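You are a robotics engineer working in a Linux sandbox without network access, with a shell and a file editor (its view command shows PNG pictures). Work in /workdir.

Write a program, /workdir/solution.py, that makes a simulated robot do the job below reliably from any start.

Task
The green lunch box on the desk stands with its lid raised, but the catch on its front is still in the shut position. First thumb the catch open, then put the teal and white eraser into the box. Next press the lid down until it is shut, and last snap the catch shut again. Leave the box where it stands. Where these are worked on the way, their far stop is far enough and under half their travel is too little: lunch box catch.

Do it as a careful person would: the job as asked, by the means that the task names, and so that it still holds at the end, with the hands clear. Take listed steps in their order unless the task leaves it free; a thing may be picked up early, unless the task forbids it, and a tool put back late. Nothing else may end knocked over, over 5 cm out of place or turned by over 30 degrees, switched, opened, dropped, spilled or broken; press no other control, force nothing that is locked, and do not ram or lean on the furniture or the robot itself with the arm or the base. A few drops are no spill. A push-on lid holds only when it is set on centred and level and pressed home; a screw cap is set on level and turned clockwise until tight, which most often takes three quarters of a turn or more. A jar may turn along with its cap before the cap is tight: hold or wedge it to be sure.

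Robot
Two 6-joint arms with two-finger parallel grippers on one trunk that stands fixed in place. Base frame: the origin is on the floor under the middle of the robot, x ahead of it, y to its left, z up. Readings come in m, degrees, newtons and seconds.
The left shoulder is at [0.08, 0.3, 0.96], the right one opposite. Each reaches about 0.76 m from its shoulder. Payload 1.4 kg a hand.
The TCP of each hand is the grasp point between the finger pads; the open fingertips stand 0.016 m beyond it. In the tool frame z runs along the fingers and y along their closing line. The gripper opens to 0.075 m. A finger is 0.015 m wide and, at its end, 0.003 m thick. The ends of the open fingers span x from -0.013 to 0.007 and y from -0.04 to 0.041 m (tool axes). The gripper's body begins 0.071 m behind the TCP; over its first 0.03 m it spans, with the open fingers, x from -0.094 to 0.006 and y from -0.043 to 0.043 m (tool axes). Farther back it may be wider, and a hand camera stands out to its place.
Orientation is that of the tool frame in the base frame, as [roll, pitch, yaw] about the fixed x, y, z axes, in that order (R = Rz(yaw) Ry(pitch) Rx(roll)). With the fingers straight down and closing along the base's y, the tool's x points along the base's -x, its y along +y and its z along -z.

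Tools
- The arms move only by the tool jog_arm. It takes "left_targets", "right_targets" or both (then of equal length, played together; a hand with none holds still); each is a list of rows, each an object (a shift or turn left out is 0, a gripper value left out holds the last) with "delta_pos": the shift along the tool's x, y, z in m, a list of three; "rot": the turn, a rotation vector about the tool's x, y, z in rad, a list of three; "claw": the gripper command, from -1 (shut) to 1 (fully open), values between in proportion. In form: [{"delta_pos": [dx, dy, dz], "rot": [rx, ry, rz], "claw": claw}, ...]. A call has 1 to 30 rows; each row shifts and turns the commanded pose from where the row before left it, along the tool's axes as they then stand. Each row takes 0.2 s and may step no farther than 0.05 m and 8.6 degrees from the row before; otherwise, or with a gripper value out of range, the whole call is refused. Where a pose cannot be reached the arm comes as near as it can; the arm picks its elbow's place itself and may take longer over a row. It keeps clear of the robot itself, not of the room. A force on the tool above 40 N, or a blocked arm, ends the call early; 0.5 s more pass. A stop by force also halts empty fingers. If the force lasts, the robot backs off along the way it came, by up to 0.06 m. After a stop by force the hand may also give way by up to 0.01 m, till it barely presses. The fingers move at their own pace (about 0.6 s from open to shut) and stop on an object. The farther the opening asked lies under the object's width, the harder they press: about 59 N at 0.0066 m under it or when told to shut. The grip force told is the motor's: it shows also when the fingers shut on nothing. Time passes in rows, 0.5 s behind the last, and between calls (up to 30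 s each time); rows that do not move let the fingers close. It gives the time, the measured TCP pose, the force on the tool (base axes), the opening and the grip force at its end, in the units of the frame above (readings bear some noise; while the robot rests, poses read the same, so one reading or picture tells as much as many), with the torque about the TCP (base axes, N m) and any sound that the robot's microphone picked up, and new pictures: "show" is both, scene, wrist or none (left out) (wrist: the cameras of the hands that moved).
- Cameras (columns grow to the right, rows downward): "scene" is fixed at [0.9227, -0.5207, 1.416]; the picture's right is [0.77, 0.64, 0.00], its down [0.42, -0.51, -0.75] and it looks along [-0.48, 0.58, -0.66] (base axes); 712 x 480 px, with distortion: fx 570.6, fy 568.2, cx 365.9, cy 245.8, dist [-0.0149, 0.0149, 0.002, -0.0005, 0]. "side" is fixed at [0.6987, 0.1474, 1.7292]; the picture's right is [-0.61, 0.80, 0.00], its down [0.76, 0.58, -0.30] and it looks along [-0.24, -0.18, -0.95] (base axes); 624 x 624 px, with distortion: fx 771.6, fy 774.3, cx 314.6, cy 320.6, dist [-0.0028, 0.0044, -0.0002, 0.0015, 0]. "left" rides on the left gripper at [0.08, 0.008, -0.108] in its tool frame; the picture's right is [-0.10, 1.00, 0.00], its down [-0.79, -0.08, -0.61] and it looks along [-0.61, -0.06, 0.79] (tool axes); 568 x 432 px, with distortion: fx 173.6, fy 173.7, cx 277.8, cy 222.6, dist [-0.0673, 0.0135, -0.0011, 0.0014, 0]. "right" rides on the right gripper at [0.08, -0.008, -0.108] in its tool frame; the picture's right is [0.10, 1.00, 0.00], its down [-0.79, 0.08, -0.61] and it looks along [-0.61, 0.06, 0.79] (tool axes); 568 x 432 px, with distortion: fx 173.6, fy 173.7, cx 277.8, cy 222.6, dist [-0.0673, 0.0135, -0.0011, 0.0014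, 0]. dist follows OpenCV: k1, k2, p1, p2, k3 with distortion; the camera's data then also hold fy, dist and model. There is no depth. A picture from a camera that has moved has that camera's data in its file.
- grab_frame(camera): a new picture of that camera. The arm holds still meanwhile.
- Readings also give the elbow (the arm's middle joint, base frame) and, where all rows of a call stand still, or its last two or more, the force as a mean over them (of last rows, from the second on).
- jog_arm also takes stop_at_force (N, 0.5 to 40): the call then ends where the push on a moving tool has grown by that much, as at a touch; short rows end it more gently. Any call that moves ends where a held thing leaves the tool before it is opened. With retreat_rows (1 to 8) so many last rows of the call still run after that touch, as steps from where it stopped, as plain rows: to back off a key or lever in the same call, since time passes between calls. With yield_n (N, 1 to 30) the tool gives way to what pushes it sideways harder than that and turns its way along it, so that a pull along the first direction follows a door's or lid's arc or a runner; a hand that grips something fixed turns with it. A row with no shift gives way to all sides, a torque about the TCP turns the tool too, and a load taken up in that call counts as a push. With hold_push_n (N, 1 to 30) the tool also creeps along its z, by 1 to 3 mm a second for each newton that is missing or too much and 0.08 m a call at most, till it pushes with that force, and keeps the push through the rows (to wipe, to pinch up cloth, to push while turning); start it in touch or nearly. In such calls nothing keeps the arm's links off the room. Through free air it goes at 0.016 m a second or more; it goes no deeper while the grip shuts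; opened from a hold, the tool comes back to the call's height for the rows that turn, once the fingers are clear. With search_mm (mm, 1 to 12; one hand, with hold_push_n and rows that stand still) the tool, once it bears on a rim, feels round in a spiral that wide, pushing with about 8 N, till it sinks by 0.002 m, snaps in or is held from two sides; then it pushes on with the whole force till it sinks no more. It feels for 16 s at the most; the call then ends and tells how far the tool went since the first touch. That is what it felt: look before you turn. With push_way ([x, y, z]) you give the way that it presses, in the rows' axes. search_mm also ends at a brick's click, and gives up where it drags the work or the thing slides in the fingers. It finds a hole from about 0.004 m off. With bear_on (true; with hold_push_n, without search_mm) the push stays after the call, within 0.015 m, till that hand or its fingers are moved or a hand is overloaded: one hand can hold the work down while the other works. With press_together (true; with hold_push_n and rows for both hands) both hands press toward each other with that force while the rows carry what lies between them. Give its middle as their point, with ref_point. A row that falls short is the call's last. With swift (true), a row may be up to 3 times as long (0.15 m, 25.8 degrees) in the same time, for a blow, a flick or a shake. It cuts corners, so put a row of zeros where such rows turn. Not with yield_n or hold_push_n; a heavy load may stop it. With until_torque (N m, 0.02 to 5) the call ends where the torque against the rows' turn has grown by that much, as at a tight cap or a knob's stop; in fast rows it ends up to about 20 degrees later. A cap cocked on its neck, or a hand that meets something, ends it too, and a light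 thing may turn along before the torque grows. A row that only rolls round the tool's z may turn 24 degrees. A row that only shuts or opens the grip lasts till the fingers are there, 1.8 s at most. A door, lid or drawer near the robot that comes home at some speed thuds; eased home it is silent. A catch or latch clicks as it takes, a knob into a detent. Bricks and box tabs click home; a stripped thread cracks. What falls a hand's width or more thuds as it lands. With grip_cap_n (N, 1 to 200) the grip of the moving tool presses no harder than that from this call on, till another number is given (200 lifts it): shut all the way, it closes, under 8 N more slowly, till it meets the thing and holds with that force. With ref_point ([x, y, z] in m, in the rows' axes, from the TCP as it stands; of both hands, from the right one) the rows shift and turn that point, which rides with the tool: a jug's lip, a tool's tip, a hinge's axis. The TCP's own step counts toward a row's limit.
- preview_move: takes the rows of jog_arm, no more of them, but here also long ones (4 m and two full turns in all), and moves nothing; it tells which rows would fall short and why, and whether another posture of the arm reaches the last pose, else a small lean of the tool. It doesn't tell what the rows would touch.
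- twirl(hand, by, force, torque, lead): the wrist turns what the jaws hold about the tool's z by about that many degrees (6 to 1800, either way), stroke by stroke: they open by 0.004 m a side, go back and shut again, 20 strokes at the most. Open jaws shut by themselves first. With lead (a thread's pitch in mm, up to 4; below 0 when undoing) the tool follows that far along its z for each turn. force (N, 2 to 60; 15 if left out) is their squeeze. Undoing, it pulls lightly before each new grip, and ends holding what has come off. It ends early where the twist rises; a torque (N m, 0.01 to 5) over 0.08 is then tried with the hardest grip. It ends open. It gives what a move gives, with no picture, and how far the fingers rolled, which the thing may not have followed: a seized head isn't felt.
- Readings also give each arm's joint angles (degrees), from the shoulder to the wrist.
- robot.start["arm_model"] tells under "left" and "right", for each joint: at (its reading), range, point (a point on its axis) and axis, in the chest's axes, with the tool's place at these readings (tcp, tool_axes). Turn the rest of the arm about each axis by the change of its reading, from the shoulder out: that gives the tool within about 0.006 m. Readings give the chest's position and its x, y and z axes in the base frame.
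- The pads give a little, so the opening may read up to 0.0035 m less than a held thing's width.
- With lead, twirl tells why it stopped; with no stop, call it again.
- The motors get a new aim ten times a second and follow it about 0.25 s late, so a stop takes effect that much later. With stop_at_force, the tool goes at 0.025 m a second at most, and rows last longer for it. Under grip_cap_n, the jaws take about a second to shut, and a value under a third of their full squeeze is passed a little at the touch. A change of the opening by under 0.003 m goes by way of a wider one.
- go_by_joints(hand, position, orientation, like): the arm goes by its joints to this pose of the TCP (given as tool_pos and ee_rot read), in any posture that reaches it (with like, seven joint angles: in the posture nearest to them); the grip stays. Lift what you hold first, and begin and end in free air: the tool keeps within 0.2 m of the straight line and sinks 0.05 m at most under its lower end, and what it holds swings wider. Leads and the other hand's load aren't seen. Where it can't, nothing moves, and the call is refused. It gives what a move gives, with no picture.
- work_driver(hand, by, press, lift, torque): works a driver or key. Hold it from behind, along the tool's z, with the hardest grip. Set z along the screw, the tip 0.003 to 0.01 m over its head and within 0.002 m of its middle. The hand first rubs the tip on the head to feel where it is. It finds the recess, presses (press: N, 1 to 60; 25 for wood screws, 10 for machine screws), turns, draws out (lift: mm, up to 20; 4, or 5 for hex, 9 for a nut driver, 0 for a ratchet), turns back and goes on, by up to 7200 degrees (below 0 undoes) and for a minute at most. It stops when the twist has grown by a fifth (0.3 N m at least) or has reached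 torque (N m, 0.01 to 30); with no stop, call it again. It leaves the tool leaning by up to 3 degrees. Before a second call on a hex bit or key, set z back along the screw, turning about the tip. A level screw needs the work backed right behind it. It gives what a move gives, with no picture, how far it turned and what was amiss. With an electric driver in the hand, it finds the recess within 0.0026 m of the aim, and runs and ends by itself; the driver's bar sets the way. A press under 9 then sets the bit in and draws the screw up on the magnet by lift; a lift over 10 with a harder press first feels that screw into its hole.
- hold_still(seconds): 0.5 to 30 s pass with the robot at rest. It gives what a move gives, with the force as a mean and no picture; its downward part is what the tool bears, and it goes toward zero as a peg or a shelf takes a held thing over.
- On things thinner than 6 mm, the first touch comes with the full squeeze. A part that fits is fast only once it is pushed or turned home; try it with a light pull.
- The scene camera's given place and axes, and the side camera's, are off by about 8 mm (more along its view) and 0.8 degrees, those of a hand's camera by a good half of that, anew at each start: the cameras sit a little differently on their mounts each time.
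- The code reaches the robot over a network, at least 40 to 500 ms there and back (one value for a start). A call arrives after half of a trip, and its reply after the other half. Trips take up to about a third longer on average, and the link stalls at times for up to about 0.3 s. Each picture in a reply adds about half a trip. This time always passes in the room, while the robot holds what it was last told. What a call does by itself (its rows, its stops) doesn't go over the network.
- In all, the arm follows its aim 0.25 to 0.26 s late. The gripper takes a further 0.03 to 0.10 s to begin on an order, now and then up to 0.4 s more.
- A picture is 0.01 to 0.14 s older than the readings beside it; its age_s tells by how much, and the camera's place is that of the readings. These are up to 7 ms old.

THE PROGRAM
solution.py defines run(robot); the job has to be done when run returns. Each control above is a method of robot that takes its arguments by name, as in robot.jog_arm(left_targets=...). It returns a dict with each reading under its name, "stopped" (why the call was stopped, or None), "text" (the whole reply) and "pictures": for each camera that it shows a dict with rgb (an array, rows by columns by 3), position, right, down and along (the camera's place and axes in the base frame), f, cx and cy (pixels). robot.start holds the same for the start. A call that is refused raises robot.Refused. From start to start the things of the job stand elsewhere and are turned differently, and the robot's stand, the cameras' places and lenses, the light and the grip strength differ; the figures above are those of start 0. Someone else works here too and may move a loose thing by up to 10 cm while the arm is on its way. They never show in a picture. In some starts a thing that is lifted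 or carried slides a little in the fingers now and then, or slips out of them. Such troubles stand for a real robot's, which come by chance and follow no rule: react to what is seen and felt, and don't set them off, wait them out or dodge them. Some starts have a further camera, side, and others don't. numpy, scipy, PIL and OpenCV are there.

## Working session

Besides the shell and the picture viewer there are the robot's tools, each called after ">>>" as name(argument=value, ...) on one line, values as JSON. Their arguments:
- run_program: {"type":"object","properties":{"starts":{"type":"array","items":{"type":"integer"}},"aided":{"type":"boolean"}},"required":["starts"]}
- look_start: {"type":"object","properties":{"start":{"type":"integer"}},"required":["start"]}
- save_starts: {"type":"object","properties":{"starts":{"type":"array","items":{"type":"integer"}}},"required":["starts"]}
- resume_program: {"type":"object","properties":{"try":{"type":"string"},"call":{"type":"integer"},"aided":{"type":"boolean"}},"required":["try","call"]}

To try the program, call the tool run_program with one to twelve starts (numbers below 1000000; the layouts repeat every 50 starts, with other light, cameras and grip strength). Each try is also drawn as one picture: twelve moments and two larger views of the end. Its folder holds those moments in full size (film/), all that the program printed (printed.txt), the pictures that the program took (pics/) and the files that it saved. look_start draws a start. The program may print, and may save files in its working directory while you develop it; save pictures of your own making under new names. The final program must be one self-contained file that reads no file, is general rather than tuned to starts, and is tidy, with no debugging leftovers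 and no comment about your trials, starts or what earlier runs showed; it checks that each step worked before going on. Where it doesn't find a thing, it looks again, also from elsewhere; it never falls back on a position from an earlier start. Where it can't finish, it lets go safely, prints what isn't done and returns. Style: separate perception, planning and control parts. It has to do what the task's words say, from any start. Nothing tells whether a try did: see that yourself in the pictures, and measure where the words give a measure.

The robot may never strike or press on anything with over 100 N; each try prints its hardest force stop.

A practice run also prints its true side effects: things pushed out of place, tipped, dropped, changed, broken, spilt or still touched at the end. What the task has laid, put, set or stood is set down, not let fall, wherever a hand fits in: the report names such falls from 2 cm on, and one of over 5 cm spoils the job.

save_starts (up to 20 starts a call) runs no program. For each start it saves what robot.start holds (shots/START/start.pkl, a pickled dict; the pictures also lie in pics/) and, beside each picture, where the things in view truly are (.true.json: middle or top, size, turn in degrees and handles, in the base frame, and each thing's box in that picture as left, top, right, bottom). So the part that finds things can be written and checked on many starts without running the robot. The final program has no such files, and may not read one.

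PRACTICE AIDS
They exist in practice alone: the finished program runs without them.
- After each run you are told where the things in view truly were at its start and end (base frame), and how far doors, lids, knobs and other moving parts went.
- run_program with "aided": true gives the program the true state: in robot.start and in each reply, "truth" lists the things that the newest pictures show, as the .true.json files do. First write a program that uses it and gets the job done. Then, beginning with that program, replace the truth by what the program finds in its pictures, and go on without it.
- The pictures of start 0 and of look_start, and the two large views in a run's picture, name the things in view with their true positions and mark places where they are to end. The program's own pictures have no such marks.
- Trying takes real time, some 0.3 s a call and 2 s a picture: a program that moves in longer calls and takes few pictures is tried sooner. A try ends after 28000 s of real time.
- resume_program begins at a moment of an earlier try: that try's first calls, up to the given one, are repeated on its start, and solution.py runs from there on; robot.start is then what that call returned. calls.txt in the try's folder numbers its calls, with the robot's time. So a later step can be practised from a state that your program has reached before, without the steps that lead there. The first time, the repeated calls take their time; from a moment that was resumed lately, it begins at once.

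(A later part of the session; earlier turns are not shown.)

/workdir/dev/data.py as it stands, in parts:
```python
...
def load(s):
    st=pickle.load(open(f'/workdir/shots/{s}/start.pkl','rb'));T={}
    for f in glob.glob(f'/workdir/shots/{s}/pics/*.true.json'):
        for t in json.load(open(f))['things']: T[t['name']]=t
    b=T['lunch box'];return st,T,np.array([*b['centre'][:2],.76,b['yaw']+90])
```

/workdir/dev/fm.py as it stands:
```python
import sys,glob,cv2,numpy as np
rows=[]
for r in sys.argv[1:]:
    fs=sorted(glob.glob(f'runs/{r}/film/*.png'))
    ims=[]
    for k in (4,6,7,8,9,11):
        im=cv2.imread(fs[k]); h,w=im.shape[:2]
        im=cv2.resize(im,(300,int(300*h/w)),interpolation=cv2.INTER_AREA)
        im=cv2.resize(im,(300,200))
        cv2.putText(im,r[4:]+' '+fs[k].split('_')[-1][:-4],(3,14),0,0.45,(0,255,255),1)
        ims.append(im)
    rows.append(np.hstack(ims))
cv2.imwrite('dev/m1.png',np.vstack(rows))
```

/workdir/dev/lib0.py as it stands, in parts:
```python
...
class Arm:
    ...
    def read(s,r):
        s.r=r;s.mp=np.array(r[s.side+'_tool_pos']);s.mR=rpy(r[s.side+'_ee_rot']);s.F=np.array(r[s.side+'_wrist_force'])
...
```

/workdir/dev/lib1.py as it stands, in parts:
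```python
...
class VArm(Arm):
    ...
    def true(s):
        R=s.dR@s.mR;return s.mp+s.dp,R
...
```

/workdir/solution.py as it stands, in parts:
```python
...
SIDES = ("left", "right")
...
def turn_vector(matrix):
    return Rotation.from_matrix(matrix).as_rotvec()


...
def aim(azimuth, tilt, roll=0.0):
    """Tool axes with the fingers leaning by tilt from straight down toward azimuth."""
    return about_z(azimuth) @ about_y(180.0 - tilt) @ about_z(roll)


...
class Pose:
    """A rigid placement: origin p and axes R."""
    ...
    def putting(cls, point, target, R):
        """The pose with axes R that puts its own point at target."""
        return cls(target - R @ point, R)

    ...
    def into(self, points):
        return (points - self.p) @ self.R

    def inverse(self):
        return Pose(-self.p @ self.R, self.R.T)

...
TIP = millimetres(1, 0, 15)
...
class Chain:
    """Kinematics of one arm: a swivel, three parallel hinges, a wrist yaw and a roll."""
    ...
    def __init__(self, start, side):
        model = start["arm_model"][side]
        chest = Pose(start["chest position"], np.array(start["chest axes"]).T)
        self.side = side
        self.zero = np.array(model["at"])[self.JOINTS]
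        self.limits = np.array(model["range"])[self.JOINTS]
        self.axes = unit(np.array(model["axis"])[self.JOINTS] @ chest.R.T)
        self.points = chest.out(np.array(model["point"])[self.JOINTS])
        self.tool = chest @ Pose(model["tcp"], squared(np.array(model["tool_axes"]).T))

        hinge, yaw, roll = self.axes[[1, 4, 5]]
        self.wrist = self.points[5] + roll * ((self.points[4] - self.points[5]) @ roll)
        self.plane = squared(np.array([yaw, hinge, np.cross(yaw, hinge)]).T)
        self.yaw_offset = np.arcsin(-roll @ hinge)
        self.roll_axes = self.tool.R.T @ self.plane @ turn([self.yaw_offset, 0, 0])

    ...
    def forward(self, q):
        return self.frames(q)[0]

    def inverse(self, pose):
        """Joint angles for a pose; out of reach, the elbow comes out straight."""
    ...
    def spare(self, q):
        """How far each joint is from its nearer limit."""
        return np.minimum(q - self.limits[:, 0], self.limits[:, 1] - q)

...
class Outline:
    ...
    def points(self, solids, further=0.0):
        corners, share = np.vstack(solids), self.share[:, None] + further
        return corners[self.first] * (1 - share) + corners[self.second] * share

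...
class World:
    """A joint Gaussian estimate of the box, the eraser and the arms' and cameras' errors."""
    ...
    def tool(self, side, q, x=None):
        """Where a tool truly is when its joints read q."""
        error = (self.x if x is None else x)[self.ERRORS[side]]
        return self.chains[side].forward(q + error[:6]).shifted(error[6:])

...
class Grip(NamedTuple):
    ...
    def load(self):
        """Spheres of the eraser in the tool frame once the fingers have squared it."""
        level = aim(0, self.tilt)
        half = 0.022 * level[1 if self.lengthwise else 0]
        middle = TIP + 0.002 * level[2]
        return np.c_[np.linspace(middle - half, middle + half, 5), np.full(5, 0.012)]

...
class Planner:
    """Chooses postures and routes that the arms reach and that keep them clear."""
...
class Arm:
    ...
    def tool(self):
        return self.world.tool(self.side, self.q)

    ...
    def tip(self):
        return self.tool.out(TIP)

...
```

>>> run_program(starts=[40,41,42,43,44,45,46,47,48,49])

```text
start 40: the program ran to its end; ended at 319 s after 153 calls; force stops 0; side effects: none; picture: runs/029_start40/film.png
truly, at the start (base frame, m): lunch box catch middle [0.416, -0.137, 0.807], turned to 0.0 degrees (shut 0.0, open 80.0); eraser middle [0.582, 0.04, 0.766], turned 108.0 degrees; lunch box middle [0.494, -0.127, 0.781], turned -83.0 degrees; lunch box lid middle [0.567, -0.118, 0.881], turned to 75.0 degrees (shut 0.0, open 105.0); coin middle [0.65, 0.3, 0.761], turned -90.0 degrees; toy car middle [0.65, 0.405, 0.773], turned -70.0 degrees; front wheel middle [0.657, 0.385, 0.766], turned to 0.0 degrees (shut 0.0, open 360.0); rear wheel middle [0.643, 0.425, 0.766], turned to 0.0 degrees (shut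 0.0, open 360.0); tumbler middle [0.68, -0.22, 0.806], turned -90.0 degrees; sponge middle [0.67, -0.46, 0.778]; coin middle [0.73, 0.3, 0.761], turned -90.0 degrees; coin middle [0.74, 0.245, 0.761], turned -90.0 degrees; pencil middle [0.71, 0.105, 0.764], turned -8.0 degrees; letter block middle [0.76, 0.365, 0.777], turned -102.0 degrees; water bottle middle [0.78, -0.32, 0.866], turned -90.0 degrees; lid middle [0.78, -0.32, 0.97], turned -90.0 degrees
truly, at the end (base frame, m): lunch box catch middle [0.417, -0.137, 0.807], turned to 0.0 degrees (shut 0.0, open 80.0); lunch box middle [0.495, -0.127, 0.781], turned -82.0 degrees; lunch box lid middle [0.492, -0.127, 0.827], turned to -0.0 degrees (shut 0.0, open 105.0); rear wheel middle [0.643, 0.425, 0.766], turned to 0.0 degrees (shut 0.0, open 360.0); toy car middle [0.65, 0.405, 0.773], turned -70.0 degrees; coin middle [0.65, 0.3, 0.761], turned -90.0 degrees; front wheel middle [0.657, 0.385, 0.766], turned to 0.0 degrees (shut 0.0, open 360.0); sponge middle [0.67, -0.46, 0.778]; tumbler middle [0.68, -0.22, 0.806], turned -90.0 degrees; coin middle [0.73, 0.3, 0.761], turned -90.0 degrees
truly, parts that move: lunch box catch turns from 0 (shut) to 80 (open) degrees: 0 at the start, 0 to 80 on the way, 0 at the end; lunch box lid turns from 0 (shut) to 105 (open) degrees: 75 at the start, -0 to 105 on the way, -0 at the end; front wheel turns from 0 (shut) to 360 (open) degrees: 0 at the start, 0 to 0 on the way, 0 at the end; rear wheel turns from 0 (shut) to 360 (open) degrees: 0 at the start, 0 to 0 on the way, 0 at the end
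Done: the eraser is in the lunch box, and lid and catch are shut.

start 41: the program ran to its end; ended at 336 s after 154 calls; force stops 0; side effects: none; picture: runs/029_start41/film.png
truly, at the start (base frame, m): lunch box catch middle [0.43, -0.159, 0.807], turned to 0.0 degrees (shut 0.0, open 80.0); eraser middle [0.684, 0.126, 0.766], turned 47.0 degrees; lunch box middle [0.508, -0.167, 0.781], turned -96.0 degrees; lunch box lid middle [0.581, -0.175, 0.881], turned to 75.0 degrees (shut 0.0, open 105.0); coin middle [0.7, 0.2, 0.761], turned -90.0 degrees; tumbler middle [0.73, -0.32, 0.806], turned -90.0 degrees; rear wheel middle [0.721, 0.36, 0.766], turned to 0.0 degrees (shut 0.0, open 360.0); toy car middle [0.728, 0.34, 0.773], turned -70.0 degrees; front wheel middle [0.735, 0.32, 0.766], turned to 0.0 degrees (shut 0.0, open 360.0); coin middle [0.78, 0.2, 0.761], turned -90.0 degrees; sponge middle [0.72, -0.56, 0.778]; coin middle [0.79, 0.145, 0.761], turned -90.0 degrees; water bottle middle [0.83, -0.42, 0.866], turned -90.0 degrees
truly, at the end (base frame, m): lunch box catch middle [0.429, -0.161, 0.807], turned to 0.0 degrees (shut 0.0, open 80.0); lunch box middle [0.507, -0.168, 0.781], turned -96.0 degrees; lunch box lid middle [0.505, -0.168, 0.827], turned to -0.0 degrees (shut 0.0, open 105.0); tumbler middle [0.73, -0.32, 0.806], turned -90.0 degrees; rear wheel middle [0.721, 0.36, 0.766], turned to 0.0 degrees (shut 0.0, open 360.0); toy car middle [0.728, 0.34, 0.773], turned -70.0 degrees; coin middle [0.7, 0.2, 0.761], turned -90.0 degrees; front wheel middle [0.735, 0.32, 0.766], turned to 0.0 degrees (shut 0.0, open 360.0)
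truly, parts that move: lunch box catch turns from 0 (shut) to 80 (open) degrees: 0 at the start, 0 to 80 on the way, 0 at the end; lunch box lid turns from 0 (shut) to 105 (open) degrees: 75 at the start, -0 to 105 on the way, -0 at the end; rear wheel turns from 0 (shut) to 360 (open) degrees: 0 at the start, 0 to 0 on the way, 0 at the end; front wheel turns from 0 (shut) to 360 (open) degrees: 0 at the start, 0 to 0 on the way, 0 at the end
Done: the eraser is in the lunch box, and lid and catch are shut.

start 42: the program ran to its end; ended at 321 s after 146 calls; force stops 0; side effects: none; picture: runs/029_start42/film.png
truly, at the start (base frame, m): lunch box catch middle [0.475, -0.15, 0.807], turned to 0.0 degrees (shut 0.0, open 80.0); eraser middle [0.519, 0.147, 0.766], turned 31.0 degrees; lunch box middle [0.553, -0.15, 0.781], turned -90.0 degrees; lunch box lid middle [0.627, -0.15, 0.881], turned to 75.0 degrees (shut 0.0, open 105.0); rear wheel middle [0.696, 0.36, 0.766], turned to 0.0 degrees (shut 0.0, open 360.0); toy car middle [0.703, 0.34, 0.773], turned -70.0 degrees; front wheel middle [0.71, 0.32, 0.766], turned to 0.0 degrees (shut 0.0, open 360.0); coin middle [0.75, 0.2, 0.761], turned -90.0 degrees; tumbler middle [0.78, -0.32, 0.806], turned -90.0 degrees; letter block middle [0.813, 0.3, 0.777], turned -102.0 degrees; notebook middle [0.778, -0.1, 0.766], turned -86.0 degrees
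truly, at the end (base frame, m): lunch box catch middle [0.474, -0.151, 0.807], turned to 0.0 degrees (shut 0.0, open 80.0); lunch box middle [0.552, -0.151, 0.781], turned -90.0 degrees; lunch box lid middle [0.549, -0.151, 0.827], turned to -0.0 degrees (shut 0.0, open 105.0); toy car middle [0.703, 0.34, 0.773], turned -70.0 degrees; front wheel middle [0.71, 0.32, 0.766], turned to 0.0 degrees (shut 0.0, open 360.0)
truly, parts that move: lunch box catch turns from 0 (shut) to 80 (open) degrees: 0 at the start, 0 to 80 on the way, 0 at the end; lunch box lid turns from 0 (shut) to 105 (open) degrees: 75 at the start, -0 to 105 on the way, -0 at the end; rear wheel turns from 0 (shut) to 360 (open) degrees: 0 at the start, 0 to 0 on the way, 0 at the end; front wheel turns from 0 (shut) to 360 (open) degrees: 0 at the start, 0 to 0 on the way, 0 at the end
Done: the eraser is in the lunch box, and lid and catch are shut.

start 43: the program ran to its end; ended at 328 s after 162 calls; force stops 0; side effects: none; picture: runs/029_start43/film.png
truly, at the start (base frame, m): lunch box catch middle [0.338, -0.098, 0.807], turned to 0.0 degrees (shut 0.0, open 80.0); eraser middle [0.531, 0.085, 0.766], turned 175.0 degrees; lunch box middle [0.416, -0.088, 0.781], turned -83.0 degrees; lunch box lid middle [0.489, -0.079, 0.881], turned to 75.0 degrees (shut 0.0, open 105.0); toy car middle [0.604, 0.39, 0.773], turned -70.0 degrees; front wheel middle [0.611, 0.37, 0.766], turned to 0.0 degrees (shut 0.0, open 360.0); rear wheel middle [0.597, 0.41, 0.766], turned to 0.0 degrees (shut 0.0, open 360.0); coin middle [0.65, 0.25, 0.761], turned -90.0 degrees; tumbler middle [0.68, -0.27, 0.806], turned -90.0 degrees; letter block middle [0.714, 0.35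, 0.777], turned -102.0 degrees; pencil middle [0.664, 0.09, 0.764], turned -8.0 degrees; coin middle [0.73, 0.25, 0.761], turned -90.0 degrees; sponge middle [0.67, -0.51, 0.778]; coin middle [0.74, 0.195, 0.761], turned -90.0 degrees; water bottle middle [0.78, -0.37, 0.866], turned -90.0 degrees; notebook middle [0.679, -0.05, 0.766], turned -86.0 degrees
truly, at the end (base frame, m): lunch box catch middle [0.323, -0.107, 0.793], turned to 61.2 degrees (shut 0.0, open 80.0); lunch box middle [0.412, -0.094, 0.781], turned -82.0 degrees; lunch box lid middle [0.409, -0.094, 0.827], turned to -0.0 degrees (shut 0.0, open 105.0); rear wheel middle [0.597, 0.41, 0.766], turned to 0.0 degrees (shut 0.0, open 360.0); toy car middle [0.604, 0.39, 0.773], turned -70.0 degrees; front wheel middle [0.611, 0.37, 0.766], turned to 0.0 degrees (shut 0.0, open 360.0); coin middle [0.65, 0.25, 0.761], turned -90.0 degrees; tumbler middle [0.68, -0.27, 0.806], turned -90.0 degrees; sponge middle [0.67, -0.51, 0.778]; letter block middle [0.714, 0.35, 0.777], turned -102.0 degrees; baseball cap middle [0.695, 0.537, 0.811], turned -65.0 degrees
truly, parts that move: lunch box catch turns from 0 (shut) to 80 (open) degrees: 0 at the start, 0 to 80 on the way, 61.2 at the end; lunch box lid turns from 0 (shut) to 105 (open) degrees: 75 at the start, -0 to 105 on the way, -0 at the end; front wheel turns from 0 (shut) to 360 (open) degrees: 0 at the start, 0 to 0 on the way, 0 at the end; rear wheel turns from 0 (shut) to 360 (open) degrees: 0 at the start, 0 to 0 on the way, 0 at the end
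Could not yet snap the catch shut: the right arm fell short of its way.
Could not yet snap the catch shut: the two hands cannot both reach the box.
Could not yet snap the catch shut: the two hands cannot both reach the box.
Could not yet snap the catch shut: the two hands cannot both reach the box.
Could not yet snap the catch shut: the two hands cannot both reach the box.
Could not yet snap the catch shut: the two hands cannot both reach the box.
Not done: snap the catch shut (every attempt failed).

start 44: the program ran to its end; ended at 60 s after 32 calls; force stops 0; side effects: none; picture: runs/029_start44/film.png
truly, at the start (base frame, m): lunch box catch middle [0.549, -0.219, 0.807], turned to 0.0 degrees (shut 0.0, open 80.0); eraser middle [0.526, 0.109, 0.766], turned -12.0 degrees; lunch box middle [0.627, -0.217, 0.781], turned -88.0 degrees; lunch box lid middle [0.701, -0.215, 0.881], turned to 75.0 degrees (shut 0.0, open 105.0); coin middle [0.75, 0.2, 0.761], turned -90.0 degrees; tumbler middle [0.78, -0.32, 0.806], turned -90.0 degrees; toy car middle [0.798, 0.34, 0.773], turned -70.0 degrees; front wheel middle [0.805, 0.32, 0.766], turned to 0.0 degrees (shut 0.0, open 360.0)
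truly, at the end (base frame, m): lunch box catch middle [0.549, -0.219, 0.807], turned to 0.0 degrees (shut 0.0, open 80.0); eraser middle [0.526, 0.109, 0.766], turned -12.0 degrees; lunch box middle [0.627, -0.217, 0.781], turned -88.0 degrees; lunch box lid middle [0.701, -0.215, 0.881], turned to 75.0 degrees (shut 0.0, open 105.0)
truly, parts that move: lunch box catch turns from 0 (shut) to 80 (open) degrees: 0 at the start, 0 to 0 on the way, 0 at the end; lunch box lid turns from 0 (shut) to 105 (open) degrees: 75 at the start, 75 to 75 on the way, 75 at the end; front wheel turns from 0 (shut) to 360 (open) degrees: 0 at the start, 0 to 0 on the way, 0 at the end
Could not yet open the catch: the two hands cannot both reach the box.
Could not yet open the catch: the two hands cannot both reach the box.
Could not yet open the catch: the two hands cannot both reach the box.
Could not yet open the catch: the two hands cannot both reach the box.
Could not yet open the catch: the two hands cannot both reach the box.
Could not yet open the catch: the two hands cannot both reach the box.
Not done: open the catch, put the eraser into the box, press the lid shut, snap the catch shut (every attempt failed).

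start 45: the program ran to its end; ended at 308 s after 155 calls; force stops 0; side effects: none; picture: runs/029_start45/film.png
truly, at the start (base frame, m): lunch box catch middle [0.411, -0.191, 0.807], turned to 0.0 degrees (shut 0.0, open 80.0); eraser middle [0.434, 0.202, 0.766], turned 137.0 degrees; lunch box middle [0.487, -0.21, 0.781], turned -104.0 degrees; lunch box lid middle [0.559, -0.228, 0.881], turned to 75.0 degrees (shut 0.0, open 105.0); coin middle [0.7, 0.3, 0.761], turned -90.0 degrees; toy car middle [0.7, 0.395, 0.773], turned -70.0 degrees; rear wheel middle [0.693, 0.415, 0.766], turned to 0.0 degrees (shut 0.0, open 360.0); front wheel middle [0.707, 0.375, 0.766], turned to 0.0 degrees (shut 0.0, open 360.0); tumbler middle [0.73, -0.22, 0.806], turned -90.0 degrees; sponge middle [0.72, -0.46, 0.778]; coin middle [0.78, 0.3, 0.761], turned -90.0 degrees; coin middle [0.79, 0.245, 0.761], turned -90.0 degrees; letter block middle [0.81, 0.355, 0.777], turned -102.0 degrees; pencil middle [0.76, 0.095, 0.764], turned -8.0 degrees; water bottle middle [0.83, -0.32, 0.866], turned -90.0 degrees; lid middle [0.83, -0.32, 0.97], turned -90.0 degrees
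truly, at the end (base frame, m): lunch box catch middle [0.411, -0.191, 0.807], turned to 0.0 degrees (shut 0.0, open 80.0); lunch box middle [0.486, -0.21, 0.781], turned -104.0 degrees; lunch box lid middle [0.484, -0.21, 0.827], turned to -0.0 degrees (shut 0.0, open 105.0); rear wheel middle [0.693, 0.415, 0.766], turned to 0.0 degrees (shut 0.0, open 360.0); toy car middle [0.7, 0.395, 0.773], turned -70.0 degrees; coin middle [0.7, 0.3, 0.761], turned -90.0 degrees; front wheel middle [0.707, 0.375, 0.766], turned to 0.0 degrees (shut 0.0, open 360.0); sponge middle [0.72, -0.46, 0.778]; tumbler middle [0.73, -0.22, 0.806], turned -90.0 degrees
truly, parts that move: lunch box catch turns from 0 (shut) to 80 (open) degrees: 0 at the start, 0 to 80 on the way, 0 at the end; lunch box lid turns from 0 (shut) to 105 (open) degrees: 75 at the start, -0 to 105 on the way, -0 at the end; rear wheel turns from 0 (shut) to 360 (open) degrees: 0 at the start, 0 to 0 on the way, 0 at the end; front wheel turns from 0 (shut) to 360 (open) degrees: 0 at the start, 0 to 0 on the way, 0 at the end
Done: the eraser is in the lunch box, and lid and catch are shut.

start 46: the program ran to its end; ended at 58 s after 32 calls; force stops 0; side effects: none; picture: runs/029_start46/film.png
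truly, at the start (base frame, m): lunch box catch middle [0.54, -0.284, 0.807], turned to 0.0 degrees (shut 0.0, open 80.0); eraser middle [0.691, 0.085, 0.766], turned -70.0 degrees; lunch box middle [0.618, -0.274, 0.781], turned -83.0 degrees; lunch box lid middle [0.691, -0.265, 0.881], turned to 75.0 degrees (shut 0.0, open 105.0); coin middle [0.75, 0.2, 0.761], turned -90.0 degrees; tumbler middle [0.78, -0.32, 0.806], turned -90.0 degrees; rear wheel middle [0.782, 0.36, 0.766], turned to 0.0 degrees (shut 0.0, open 360.0); toy car middle [0.789, 0.34, 0.773], turned -70.0 degrees; front wheel middle [0.796, 0.32, 0.766], turned to 0.0 degrees (shut 0.0, open 360.0)
truly, at the end (base frame, m): lunch box catch middle [0.54, -0.284, 0.807], turned to 0.0 degrees (shut 0.0, open 80.0); eraser middle [0.691, 0.085, 0.766], turned -70.0 degrees; lunch box middle [0.618, -0.274, 0.781], turned -83.0 degrees; lunch box lid middle [0.691, -0.265, 0.881], turned to 75.0 degrees (shut 0.0, open 105.0)
truly, parts that move: lunch box catch turns from 0 (shut) to 80 (open) degrees: 0 at the start, 0 to 0 on the way, 0 at the end; lunch box lid turns from 0 (shut) to 105 (open) degrees: 75 at the start, 75 to 75 on the way, 75 at the end; rear wheel turns from 0 (shut) to 360 (open) degrees: 0 at the start, 0 to 0 on the way, 0 at the end; front wheel turns from 0 (shut) to 360 (open) degrees: 0 at the start, 0 to 0 on the way, 0 at the end
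Could not yet open the catch: the two hands cannot both reach the box.
Could not yet open the catch: the two hands cannot both reach the box.
Could not yet open the catch: the two hands cannot both reach the box.
Could not yet open the catch: the two hands cannot both reach the box.
Could not yet open the catch: the two hands cannot both reach the box.
Could not yet open the catch: the two hands cannot both reach the box.
Not done: open the catch, put the eraser into the box, press the lid shut, snap the catch shut (every attempt failed).

start 47: the program ran to its end; ended at 298 s after 150 calls; force stops 0; side effects: none; picture: runs/029_start47/film.png
truly, at the start (base frame, m): lunch box catch middle [0.508, -0.207, 0.807], turned to 0.0 degrees (shut 0.0, open 80.0); eraser middle [0.49, -0.043, 0.766], turned 124.0 degrees; lunch box middle [0.586, -0.218, 0.781], turned -98.0 degrees; lunch box lid middle [0.659, -0.228, 0.881], turned to 75.0 degrees (shut 0.0, open 105.0); coin middle [0.7, 0.2, 0.761], turned -90.0 degrees; tumbler middle [0.73, -0.32, 0.806], turned -90.0 degrees; rear wheel middle [0.744, 0.36, 0.766], turned to 0.0 degrees (shut 0.0, open 360.0); toy car middle [0.751, 0.34, 0.773], turned -70.0 degrees; front wheel middle [0.758, 0.32, 0.766], turned to 0.0 degrees (shut 0.0, open 360.0); coin middle [0.78, 0.2, 0.761], turned -90.0 degrees; sponge middle [0.72, -0.56, 0.778]; coin middle [0.79, 0.145, 0.761], turned -90.0 degrees
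truly, at the end (base frame, m): lunch box catch middle [0.509, -0.206, 0.807], turned to 0.0 degrees (shut 0.0, open 80.0); lunch box middle [0.586, -0.217, 0.781], turned -98.0 degrees; lunch box lid middle [0.584, -0.217, 0.827], turned to -0.0 degrees (shut 0.0, open 105.0); tumbler middle [0.73, -0.32, 0.806], turned -90.0 degrees; coin middle [0.7, 0.2, 0.761], turned -90.0 degrees; rear wheel middle [0.744, 0.36, 0.766], turned to 0.0 degrees (shut 0.0, open 360.0); toy car middle [0.751, 0.34, 0.773], turned -70.0 degrees
truly, parts that move: lunch box catch turns from 0 (shut) to 80 (open) degrees: 0 at the start, 0 to 80 on the way, 0 at the end; lunch box lid turns from 0 (shut) to 105 (open) degrees: 75 at the start, -0 to 105 on the way, -0 at the end; rear wheel turns from 0 (shut) to 360 (open) degrees: 0 at the start, 0 to 0 on the way, 0 at the end; front wheel turns from 0 (shut) to 360 (open) degrees: 0 at the start, 0 to 0 on the way, 0 at the end; right hutch drawer slides from 0 (shut) to 150 (open) mm: 0 at the start, 0 to 0 on the way, 0 at the end; radio tuning knob turns from 0 (shut) to 270 (open) degrees: 0 at the start, 0 to 0 on the way, 0 at the end; radio volume knob turns from 0 (shut) to 270 (open) degrees: 0 at the start, 0 to 0 on the way, 0 at the end; desk fan vanes turns from 0 (shut) to 180 (open) degrees: 0 at the start, 0 to 0 on the way, 0 at the end
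Done: the eraser is in the lunch box, and lid and catch are shut.

start 48: the program ran to its end; ended at 337 s after 151 calls; force stops 0; side effects: none; picture: runs/029_start48/film.png
truly, at the start (base frame, m): lunch box catch middle [0.573, -0.039, 0.807], turned to 0.0 degrees (shut 0.0, open 80.0); eraser middle [0.569, 0.208, 0.766], turned 109.0 degrees; lunch box middle [0.65, -0.052, 0.781], turned -100.0 degrees; lunch box lid middle [0.723, -0.064, 0.881], turned to 75.0 degrees (shut 0.0, open 105.0); coin middle [0.75, 0.3, 0.761], turned -90.0 degrees; tumbler middle [0.78, -0.22, 0.806], turned -90.0 degrees; sponge middle [0.77, -0.46, 0.778]
truly, at the end (base frame, m): lunch box catch middle [0.572, -0.039, 0.807], turned to 0.0 degrees (shut 0.0, open 80.0); lunch box middle [0.649, -0.052, 0.781], turned -100.0 degrees; lunch box lid middle [0.647, -0.052, 0.827], turned to -0.0 degrees (shut 0.0, open 105.0)
truly, parts that move: lunch box catch turns from 0 (shut) to 80 (open) degrees: 0 at the start, 0 to 80 on the way, 0 at the end; lunch box lid turns from 0 (shut) to 105 (open) degrees: 75 at the start, -0 to 105 on the way, -0 at the end; front wheel turns from 0 (shut) to 360 (open) degrees: 0 at the start, 0 to 0 on the way, 0 at the end; rear wheel turns from 0 (shut) to 360 (open) degrees: 0 at the start, 0 to 0 on the way, 0 at the end; radio volume knob turns from 0 (shut) to 270 (open) degrees: 0 at the start, 0 to 0 on the way, 0 at the end; right hutch drawer slides from 0 (shut) to 150 (open) mm: 0 at the start, 0 to 0 on the way, 0 at the end; radio tuning knob turns from 0 (shut) to 270 (open) degrees: 0 at the start, 0 to 0 on the way, 0 at the end
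Done: the eraser is in the lunch box, and lid and catch are shut.

start 49: the program ran to its end; ended at 386 s after 152 calls; force stops 0; side effects: none; picture: runs/029_start49/film.png
truly, at the start (base frame, m): lunch box catch middle [0.382, -0.098, 0.807], turned to 0.0 degrees (shut 0.0, open 80.0); eraser middle [0.543, 0.086, 0.766], turned 63.0 degrees; lunch box middle [0.459, -0.083, 0.781], turned -79.0 degrees; lunch box lid middle [0.531, -0.069, 0.881], turned to 75.0 degrees (shut 0.0, open 105.0); coin middle [0.7, 0.25, 0.761], turned -90.0 degrees; tumbler middle [0.73, -0.27, 0.806], turned -90.0 degrees; toy car middle [0.734, 0.39, 0.773], turned -70.0 degrees; rear wheel middle [0.727, 0.41, 0.766], turned to 0.0 degrees (shut 0.0, open 360.0); front wheel middle [0.741, 0.37, 0.766], turned to 0.0 degrees (shut 0.0, open 360.0); sponge middle [0.72, -0.51, 0.778]; coin middle [0.78, 0.25, 0.761], turned -90.0 degrees; coin middle [0.79, 0.195, 0.761], turned -90.0 degrees; water bottle middle [0.83, -0.37, 0.866], turned -90.0 degrees
truly, at the end (base frame, m): lunch box catch middle [0.382, -0.1, 0.807], turned to 0.0 degrees (shut 0.0, open 80.0); lunch box middle [0.458, -0.085, 0.781], turned -79.0 degrees; lunch box lid middle [0.456, -0.085, 0.827], turned to -0.0 degrees (shut 0.0, open 105.0); coin middle [0.7, 0.25, 0.761], turned -90.0 degrees; rear wheel middle [0.727, 0.41, 0.766], turned to 0.0 degrees (shut 0.0, open 360.0); toy car middle [0.734, 0.39, 0.773], turned -70.0 degrees; tumbler middle [0.73, -0.27, 0.806], turned -90.0 degrees; front wheel middle [0.741, 0.37, 0.766], turned to 0.0 degrees (shut 0.0, open 360.0); sponge middle [0.72, -0.51, 0.778]
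truly, parts that move: lunch box catch turns from 0 (shut) to 80 (open) degrees: 0 at the start, 0 to 80 on the way, 0 at the end; lunch box lid turns from 0 (shut) to 105 (open) degrees: 75 at the start, -0 to 105 on the way, -0 at the end; rear wheel turns from 0 (shut) to 360 (open) degrees: 0 at the start, 0 to 0 on the way, 0 at the end; front wheel turns from 0 (shut) to 360 (open) degrees: 0 at the start, 0 to 0 on the way, 0 at the end
Done: the eraser is in the lunch box, and lid and catch are shut.
```

```bash
cd /workdir && cp solution.py dev/solution_v3.py && python3 dev/fm.py 029_start43 029_start44 029_start46 && cat dev/mock.py && tail -n 22 runs/029_start43/calls.txt | head -n 8 | tr '\n' ';'
```

```text
# kinematic mock: usage mock.py first last [retry]
import sys,glob,pickle,time,traceback
exec(''.join(open(f).read() for f in sorted(glob.glob('/workdir/src/[1-5]_*.py'))))
np.set_printoptions(precision=1,suppress=True,linewidth=200)
ST=pickle.load(open('/workdir/shots/0/start.pkl','rb'))
def caller():
    f=sys._getframe(2);n=[]
    while f:
        if isinstance(f.f_locals.get('self'),Job) and f.f_code.co_name not in('do',): n.append(f.f_code.co_name)
        f=f.f_back
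    return '.'.join(n[::-1])
import os;NEAR=os.environ.get('NEAR')
class Rob: start=ST
S={}
def follow(self,path,step):
    job=S['job'];c=caller();st=job.state_of(self);other=job.other_arm_spheres(self);qs=q0=self.q
    for g in path:
        for q in np.linspace(q0,g,2+int(np.abs(g-q0).max()/2)):
            sp=job.planner.arm_spheres(self.side,q,st);r=separation(sp,other)
            if r<S['arm'][0]: S['arm']=(r,c)
            S['minx']=min(S['minx'],(job.planner.beam_clearance(self.side,q)/2+.002,c[-25:]+str(np.round(self.world.box().into(self.world.tool(self.side,q).out(TIP))*1000))))
            if step==Arm.BRISK:
                r=job.planner.clearance(self.side,q,st)
                if r<S['box'][0]: S['box']=(r,c)
        q0=g
    if path: self.rig.joints[self.side]=path[-1]+S['rng'].normal(0,.1,6)
    if job.carrier is not self: self.rig.reading[self.side+'_opening']=(self.claw+1)/2*FULL_OPENING
    if 'lower_lid' in c and step==Arm.GENTLE: self.world.x[4]=50 if self.world.lid>55 else 0
    if S['retry'] and S['rng'].random()<S['retry']*(8 if job.carrier is self else 1) and 'withdraw' not in c and S['n']<3:
        S['n']+=1;S['log'].append('R:'+c.split('.')[0][:6]+'.'+c.split('.')[-1])
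        if job.carrier is self:
            p=self.world.tool(self.side,qs+(self.q-qs)*S['rng'].random()).out(TIP);self.rig.reading[self.side+'_opening']=0
            l=self.world.box().into(p)
            if self.world.in_box(p) or abs(l[1])>.13 or l[0]<-.1: self.world.x[6:8]=p[:2]
            else: self.world.x[6:8]=self.world.box().out([l[0],.13*np.sign(l[1]),0])[:2]
            self.world.x[8]+=S['rng'].normal(0,30);S['log'].append(f'slip{np.round(self.world.box().into(self.world.eraser().p)[:2]*1000)}')
        raise Retry('injected')
    return np.zeros(6)
Arm.follow=follow
def press(self,pose,force,step=0):
    if caller()=='open_catch' and force[2]!=-1.5:
        self.rig.joints[self.side]=self.world.joints_for(self.side,pose.shifted(-.02*self.world.box().R[:,0]));self.world.x[5]=80
        if S['rng'].random()<.8: self.world.x[4]=105
Arm.press=press
def ease(self):
    self.pressing=False
    if caller()=='shut_catch': self.world.x[5]=0
Arm.ease=ease
def grip(self,opening,force=200):
    self.set_opening(opening);job=S['job']
    if force<100: opening=.021
    if caller().endswith('set_down'):
        t=self.tool;self.world.x[6:8]=self.tip[:2];self.world.x[8]=np.degrees(np.arctan2(t.R[1,1],t.R[0,1]))+90*(not job.grasp.grip.lengthwise)
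        S['log'].append(f'put:{self.side[0]}{job.grasp.grip.tilt}'+'L'*int(job.grasp.grip.lengthwise))
    self.rig.reading[self.side+'_opening']=opening
Arm.grip=grip
Rig.call=lambda s,*a,**k:None;Rig.calibrate=lambda s:None;Job.find_box=lambda s:None;Job.look=lambda s,*a,**k:None;Job.find_eraser=lambda s:None;Job.spot_eraser=lambda s,*a:True
_bp=Planner.best_pair
def bp(self,*a):
    r=_bp(self,*a);z=list(r[1].stops.values())[-1].pose.R[:,2];S['log'].append(f'{r[1].side[0]}t{np.degrees(np.arccos(-z[2])):.0f}a{np.degrees(np.arctan2(z[1],z[0])):.0f}');return r
Planner.best_pair=bp
def one(seed,retry):
    rng=np.random.default_rng(seed);job=Job(Rob);job.rig.reading=dict(ST);w=job.world
    while True:
        w.x[:4]=rng.uniform(.445,.665),rng.uniform(-.22,-.04),.76,rng.uniform(-16,16);w.x[4:6]=75,0
        if np.hypot(w.x[0]-.06,w.x[1]-.3)<.735: break
    while True:
        w.x[6:9]=rng.uniform(.4,.68),w.x[1]+rng.uniform(.1,.4),rng.uniform(0,360)
        l=w.box().into(w.eraser().out(cuboid((-.031,-.011,0),(.031,.011,0))))
        if np.all((l[:,1]>.125)|(l[:,0]<-.105)): break
    if NEAR: w.x[0]=rng.uniform(.435,.475);w.x[6]=max(w.x[6],.4);w.x[7]=max(w.x[7],w.x[1]+.19)
    S.update(job=job,rng=rng,arm=(9,''),box=(9,''),minx=(9,''),log=[],retry=retry,n=0);o=f'{seed} b{w.x[0]:.3f},{w.x[1]:.3f},{w.x[3]:.0f} e{w.x[6]:.3f},{w.x[7]:.3f},{w.x[8]%180:.0f}';t=time.time()
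    g=globals();g['print']=lambda *a:S['log'].append(a[0][13:]) if 'injected' not in a[0] else None
    try: job.do();r='ok'
    except GiveUp as e: r=f'FAIL {job.steps[0][0]}: {e}'
    except Exception: r='CRASH'+traceback.format_exc()[-600:]
    del g['print']
    print(o,r,f"arm{S['arm'][0]*1000:.0f}",S['arm'][1] if S['arm'][0]<.012 else '',f"box{S['box'][0]*1000:.0f}",S['box'][1] if S['box'][0]<.006 else '',f"x{S['minx'][0]*1000:.0f}",S['minx'][1] if S['minx'][0]<.004 else '',*S['log'],f'{time.time()-t:.0f}s',flush=True)
if __name__=='__main__':
    for seed in eval(sys.argv[1]): one(seed,float(sys.argv[2]) if len(sys.argv)>2 else 0)
141 301.1 s jog_arm;142 303.6 s hold_still;143 303.7 s grab_frame;144 303.9 s grab_frame;145 304.0 s grab_frame;146 304.1 s grab_frame;147 310.8 s grab_frame;148 311.0 s grab_frame;
```

View /workdir/dev/m1.png

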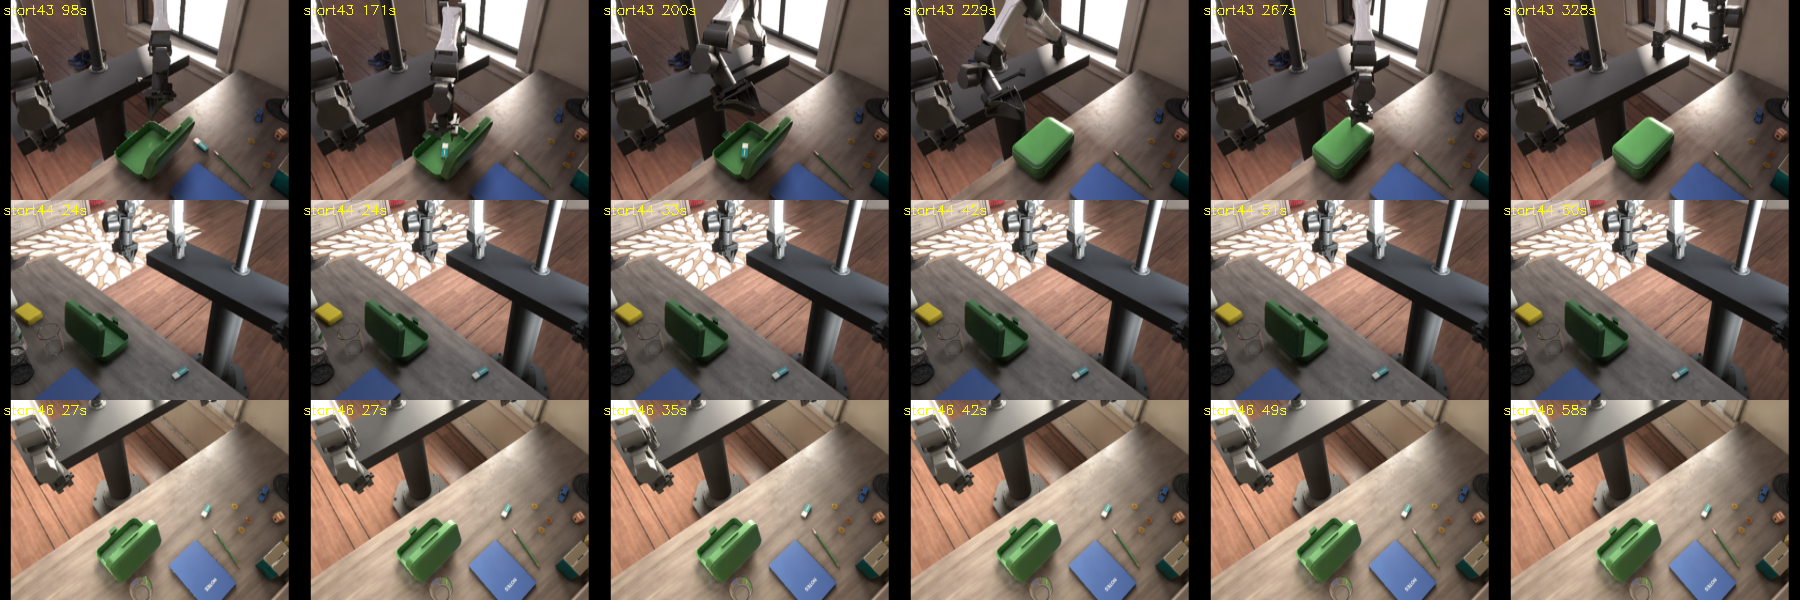

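>>> save_starts(starts=[43,44,46])

```text
shots/43: start.pkl, pics/000_scene.true.json, pics/000_right.true.json, pics/000_left.true.json, pics/000_side.true.json
shots/44: start.pkl, pics/000_scene.true.json, pics/000_right.true.json, pics/000_left.true.json, pics/000_side.true.json
shots/46: start.pkl, pics/000_scene.true.json, pics/000_right.true.json, pics/000_left.true.json, pics/000_side.true.json
```

```bash
cd /workdir && cat > dev/w0.py <<'E'
import sys,glob,pickle,time,json
exec(''.join(open(f).read() for f in sorted(glob.glob('/workdir/src/[1-5]_*.py'))))
np.set_printoptions(precision=3,suppress=True,linewidth=200)
ST=pickle.load(open('/workdir/shots/0/start.pkl','rb'))
def mk(x,y,yaw,lid=75,catch=0):
    w=World({s:Chain(ST,s) for s in SIDES});w.x[:6]=x,y,.76,yaw,lid,catch;return w,Planner(w)
def desc(P):
    z=P.R[:,2];tip=P.out(TIP)*1000;az=np.degrees(np.arctan2(z[1],z[0]));t=np.degrees(np.arccos(-z[2]))
    return f"({tip[0]:.0f},{tip[1]:.0f},{tip[2]:.0f} a{az:.0f} t{t:.0f} r{np.degrees(turn_vector(aim(az,t).T@P.R)[2]):.0f})"
E
cat > dev/w1.py <<'E'
exec(open('dev/w0.py').read())
w,p=mk(.6,-.2,0);c=w.chains['left']
print(c.points,c.limits.T,c.tool.into(c.wrist),sep='\n');print('links',[np.linalg.norm(c.points[i+1]-c.points[i]) for i in range(1,4)])
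for s in (43,44,46): print(pickle.load(open(f'shots/{s}/start.pkl','rb'))['chest position'])
# max tip radius against tilt and elbow spare
for z in (.0025,.043,.074):
  row=[]
  for t in (30,40,50,60,70,80,90):
    out=[]
    for need in (22,10):
        for r in np.arange(.9,.4,-.002):
            q=c.inverse(Pose.putting(TIP,c.points[0]*[1,1,0]+[r,0,.76+z],aim(0,t)))
            if c.spare(q)[2]>need and np.linalg.norm(c.forward(q).out(TIP)[2]-.76-z)<1e-3: break
        out.append(f'{r:.3f}')
    row.append(f't{t}:'+'/'.join(out))
  print(z,*row)
E
python3 dev/w1.py; for r in runs/00[3-9]_start8; do echo == $r; wc -l $r/printed.txt $r/solution.py | head -2 | tr '\n' ' '; done; grep -o '"name": "lunch box",[^}]*}' shots/44/pics/000_side.true.json | head -2; python3 -c "
import json;print([t for t in json.load(open('shots/44/pics/000_side.true.json')) if 'lunch' in str(t)] )" | cut -c1-900
```

```text
[[0.06  0.3   0.919]
 [0.08  0.3   0.96 ]
 [0.199 0.299 1.196]
 [0.441 0.298 1.125]
 [0.48  0.298 1.051]
 [0.441 0.298 1.016]]
[[-148.  -88.    2.  -88.    2. -118.]
 [ 173.  118.  175.   88.  178.  118.]]
[-0.044  0.    -0.166]
links [np.float64(0.2639934279485003), np.float64(0.252215364321843), np.float64(0.08387693365878374)]
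[-0.0001, 0.0001, 0.96]
[0.0001, 0.0, 0.9601]
[0.0001, -0.0001, 0.9601]
0.0025 t30:0.620/0.634 t40:0.662/0.684 t50:0.700/0.900 t60:0.730/0.750 t70:0.754/0.764 t80:0.766/0.772 t90:0.766/0.772
0.043 t30:0.614/0.622 t40:0.658/0.668 t50:0.698/0.712 t60:0.732/0.794 t70:0.756/0.778 t80:0.772/0.782 t90:0.776/0.782
0.074 t30:0.608/0.614 t40:0.654/0.660 t50:0.694/0.704 t60:0.730/0.746 t70:0.758/0.900 t80:0.776/0.792 t90:0.782/0.790
== runs/003_start8
  51 runs/003_start8/printed.txt   80 runs/003_start8/solution.py == runs/005_start8
   37 runs/005_start8/printed.txt   217 runs/005_start8/solution.py == runs/006_start8
   54 runs/006_start8/printed.txt   224 runs/006_start8/solution.py == runs/007_start8
   51 runs/007_start8/printed.txt   219 runs/007_start8/solution.py == runs/008_start8
   41 runs/008_start8/printed.txt   242 runs/008_start8/solution.py == runs/009_start8
   11 runs/009_start8/printed.txt  1545 runs/009_start8/solution.py "name": "lunch box", "centre": [0.627, -0.217, 0.781], "size": [0.21, 0.138, 0.043], "yaw": -88.0, "tilt": 0, "foot_top_z": [0.76, 0.803], "box": [146, 428, 325, 577]}
[]
```

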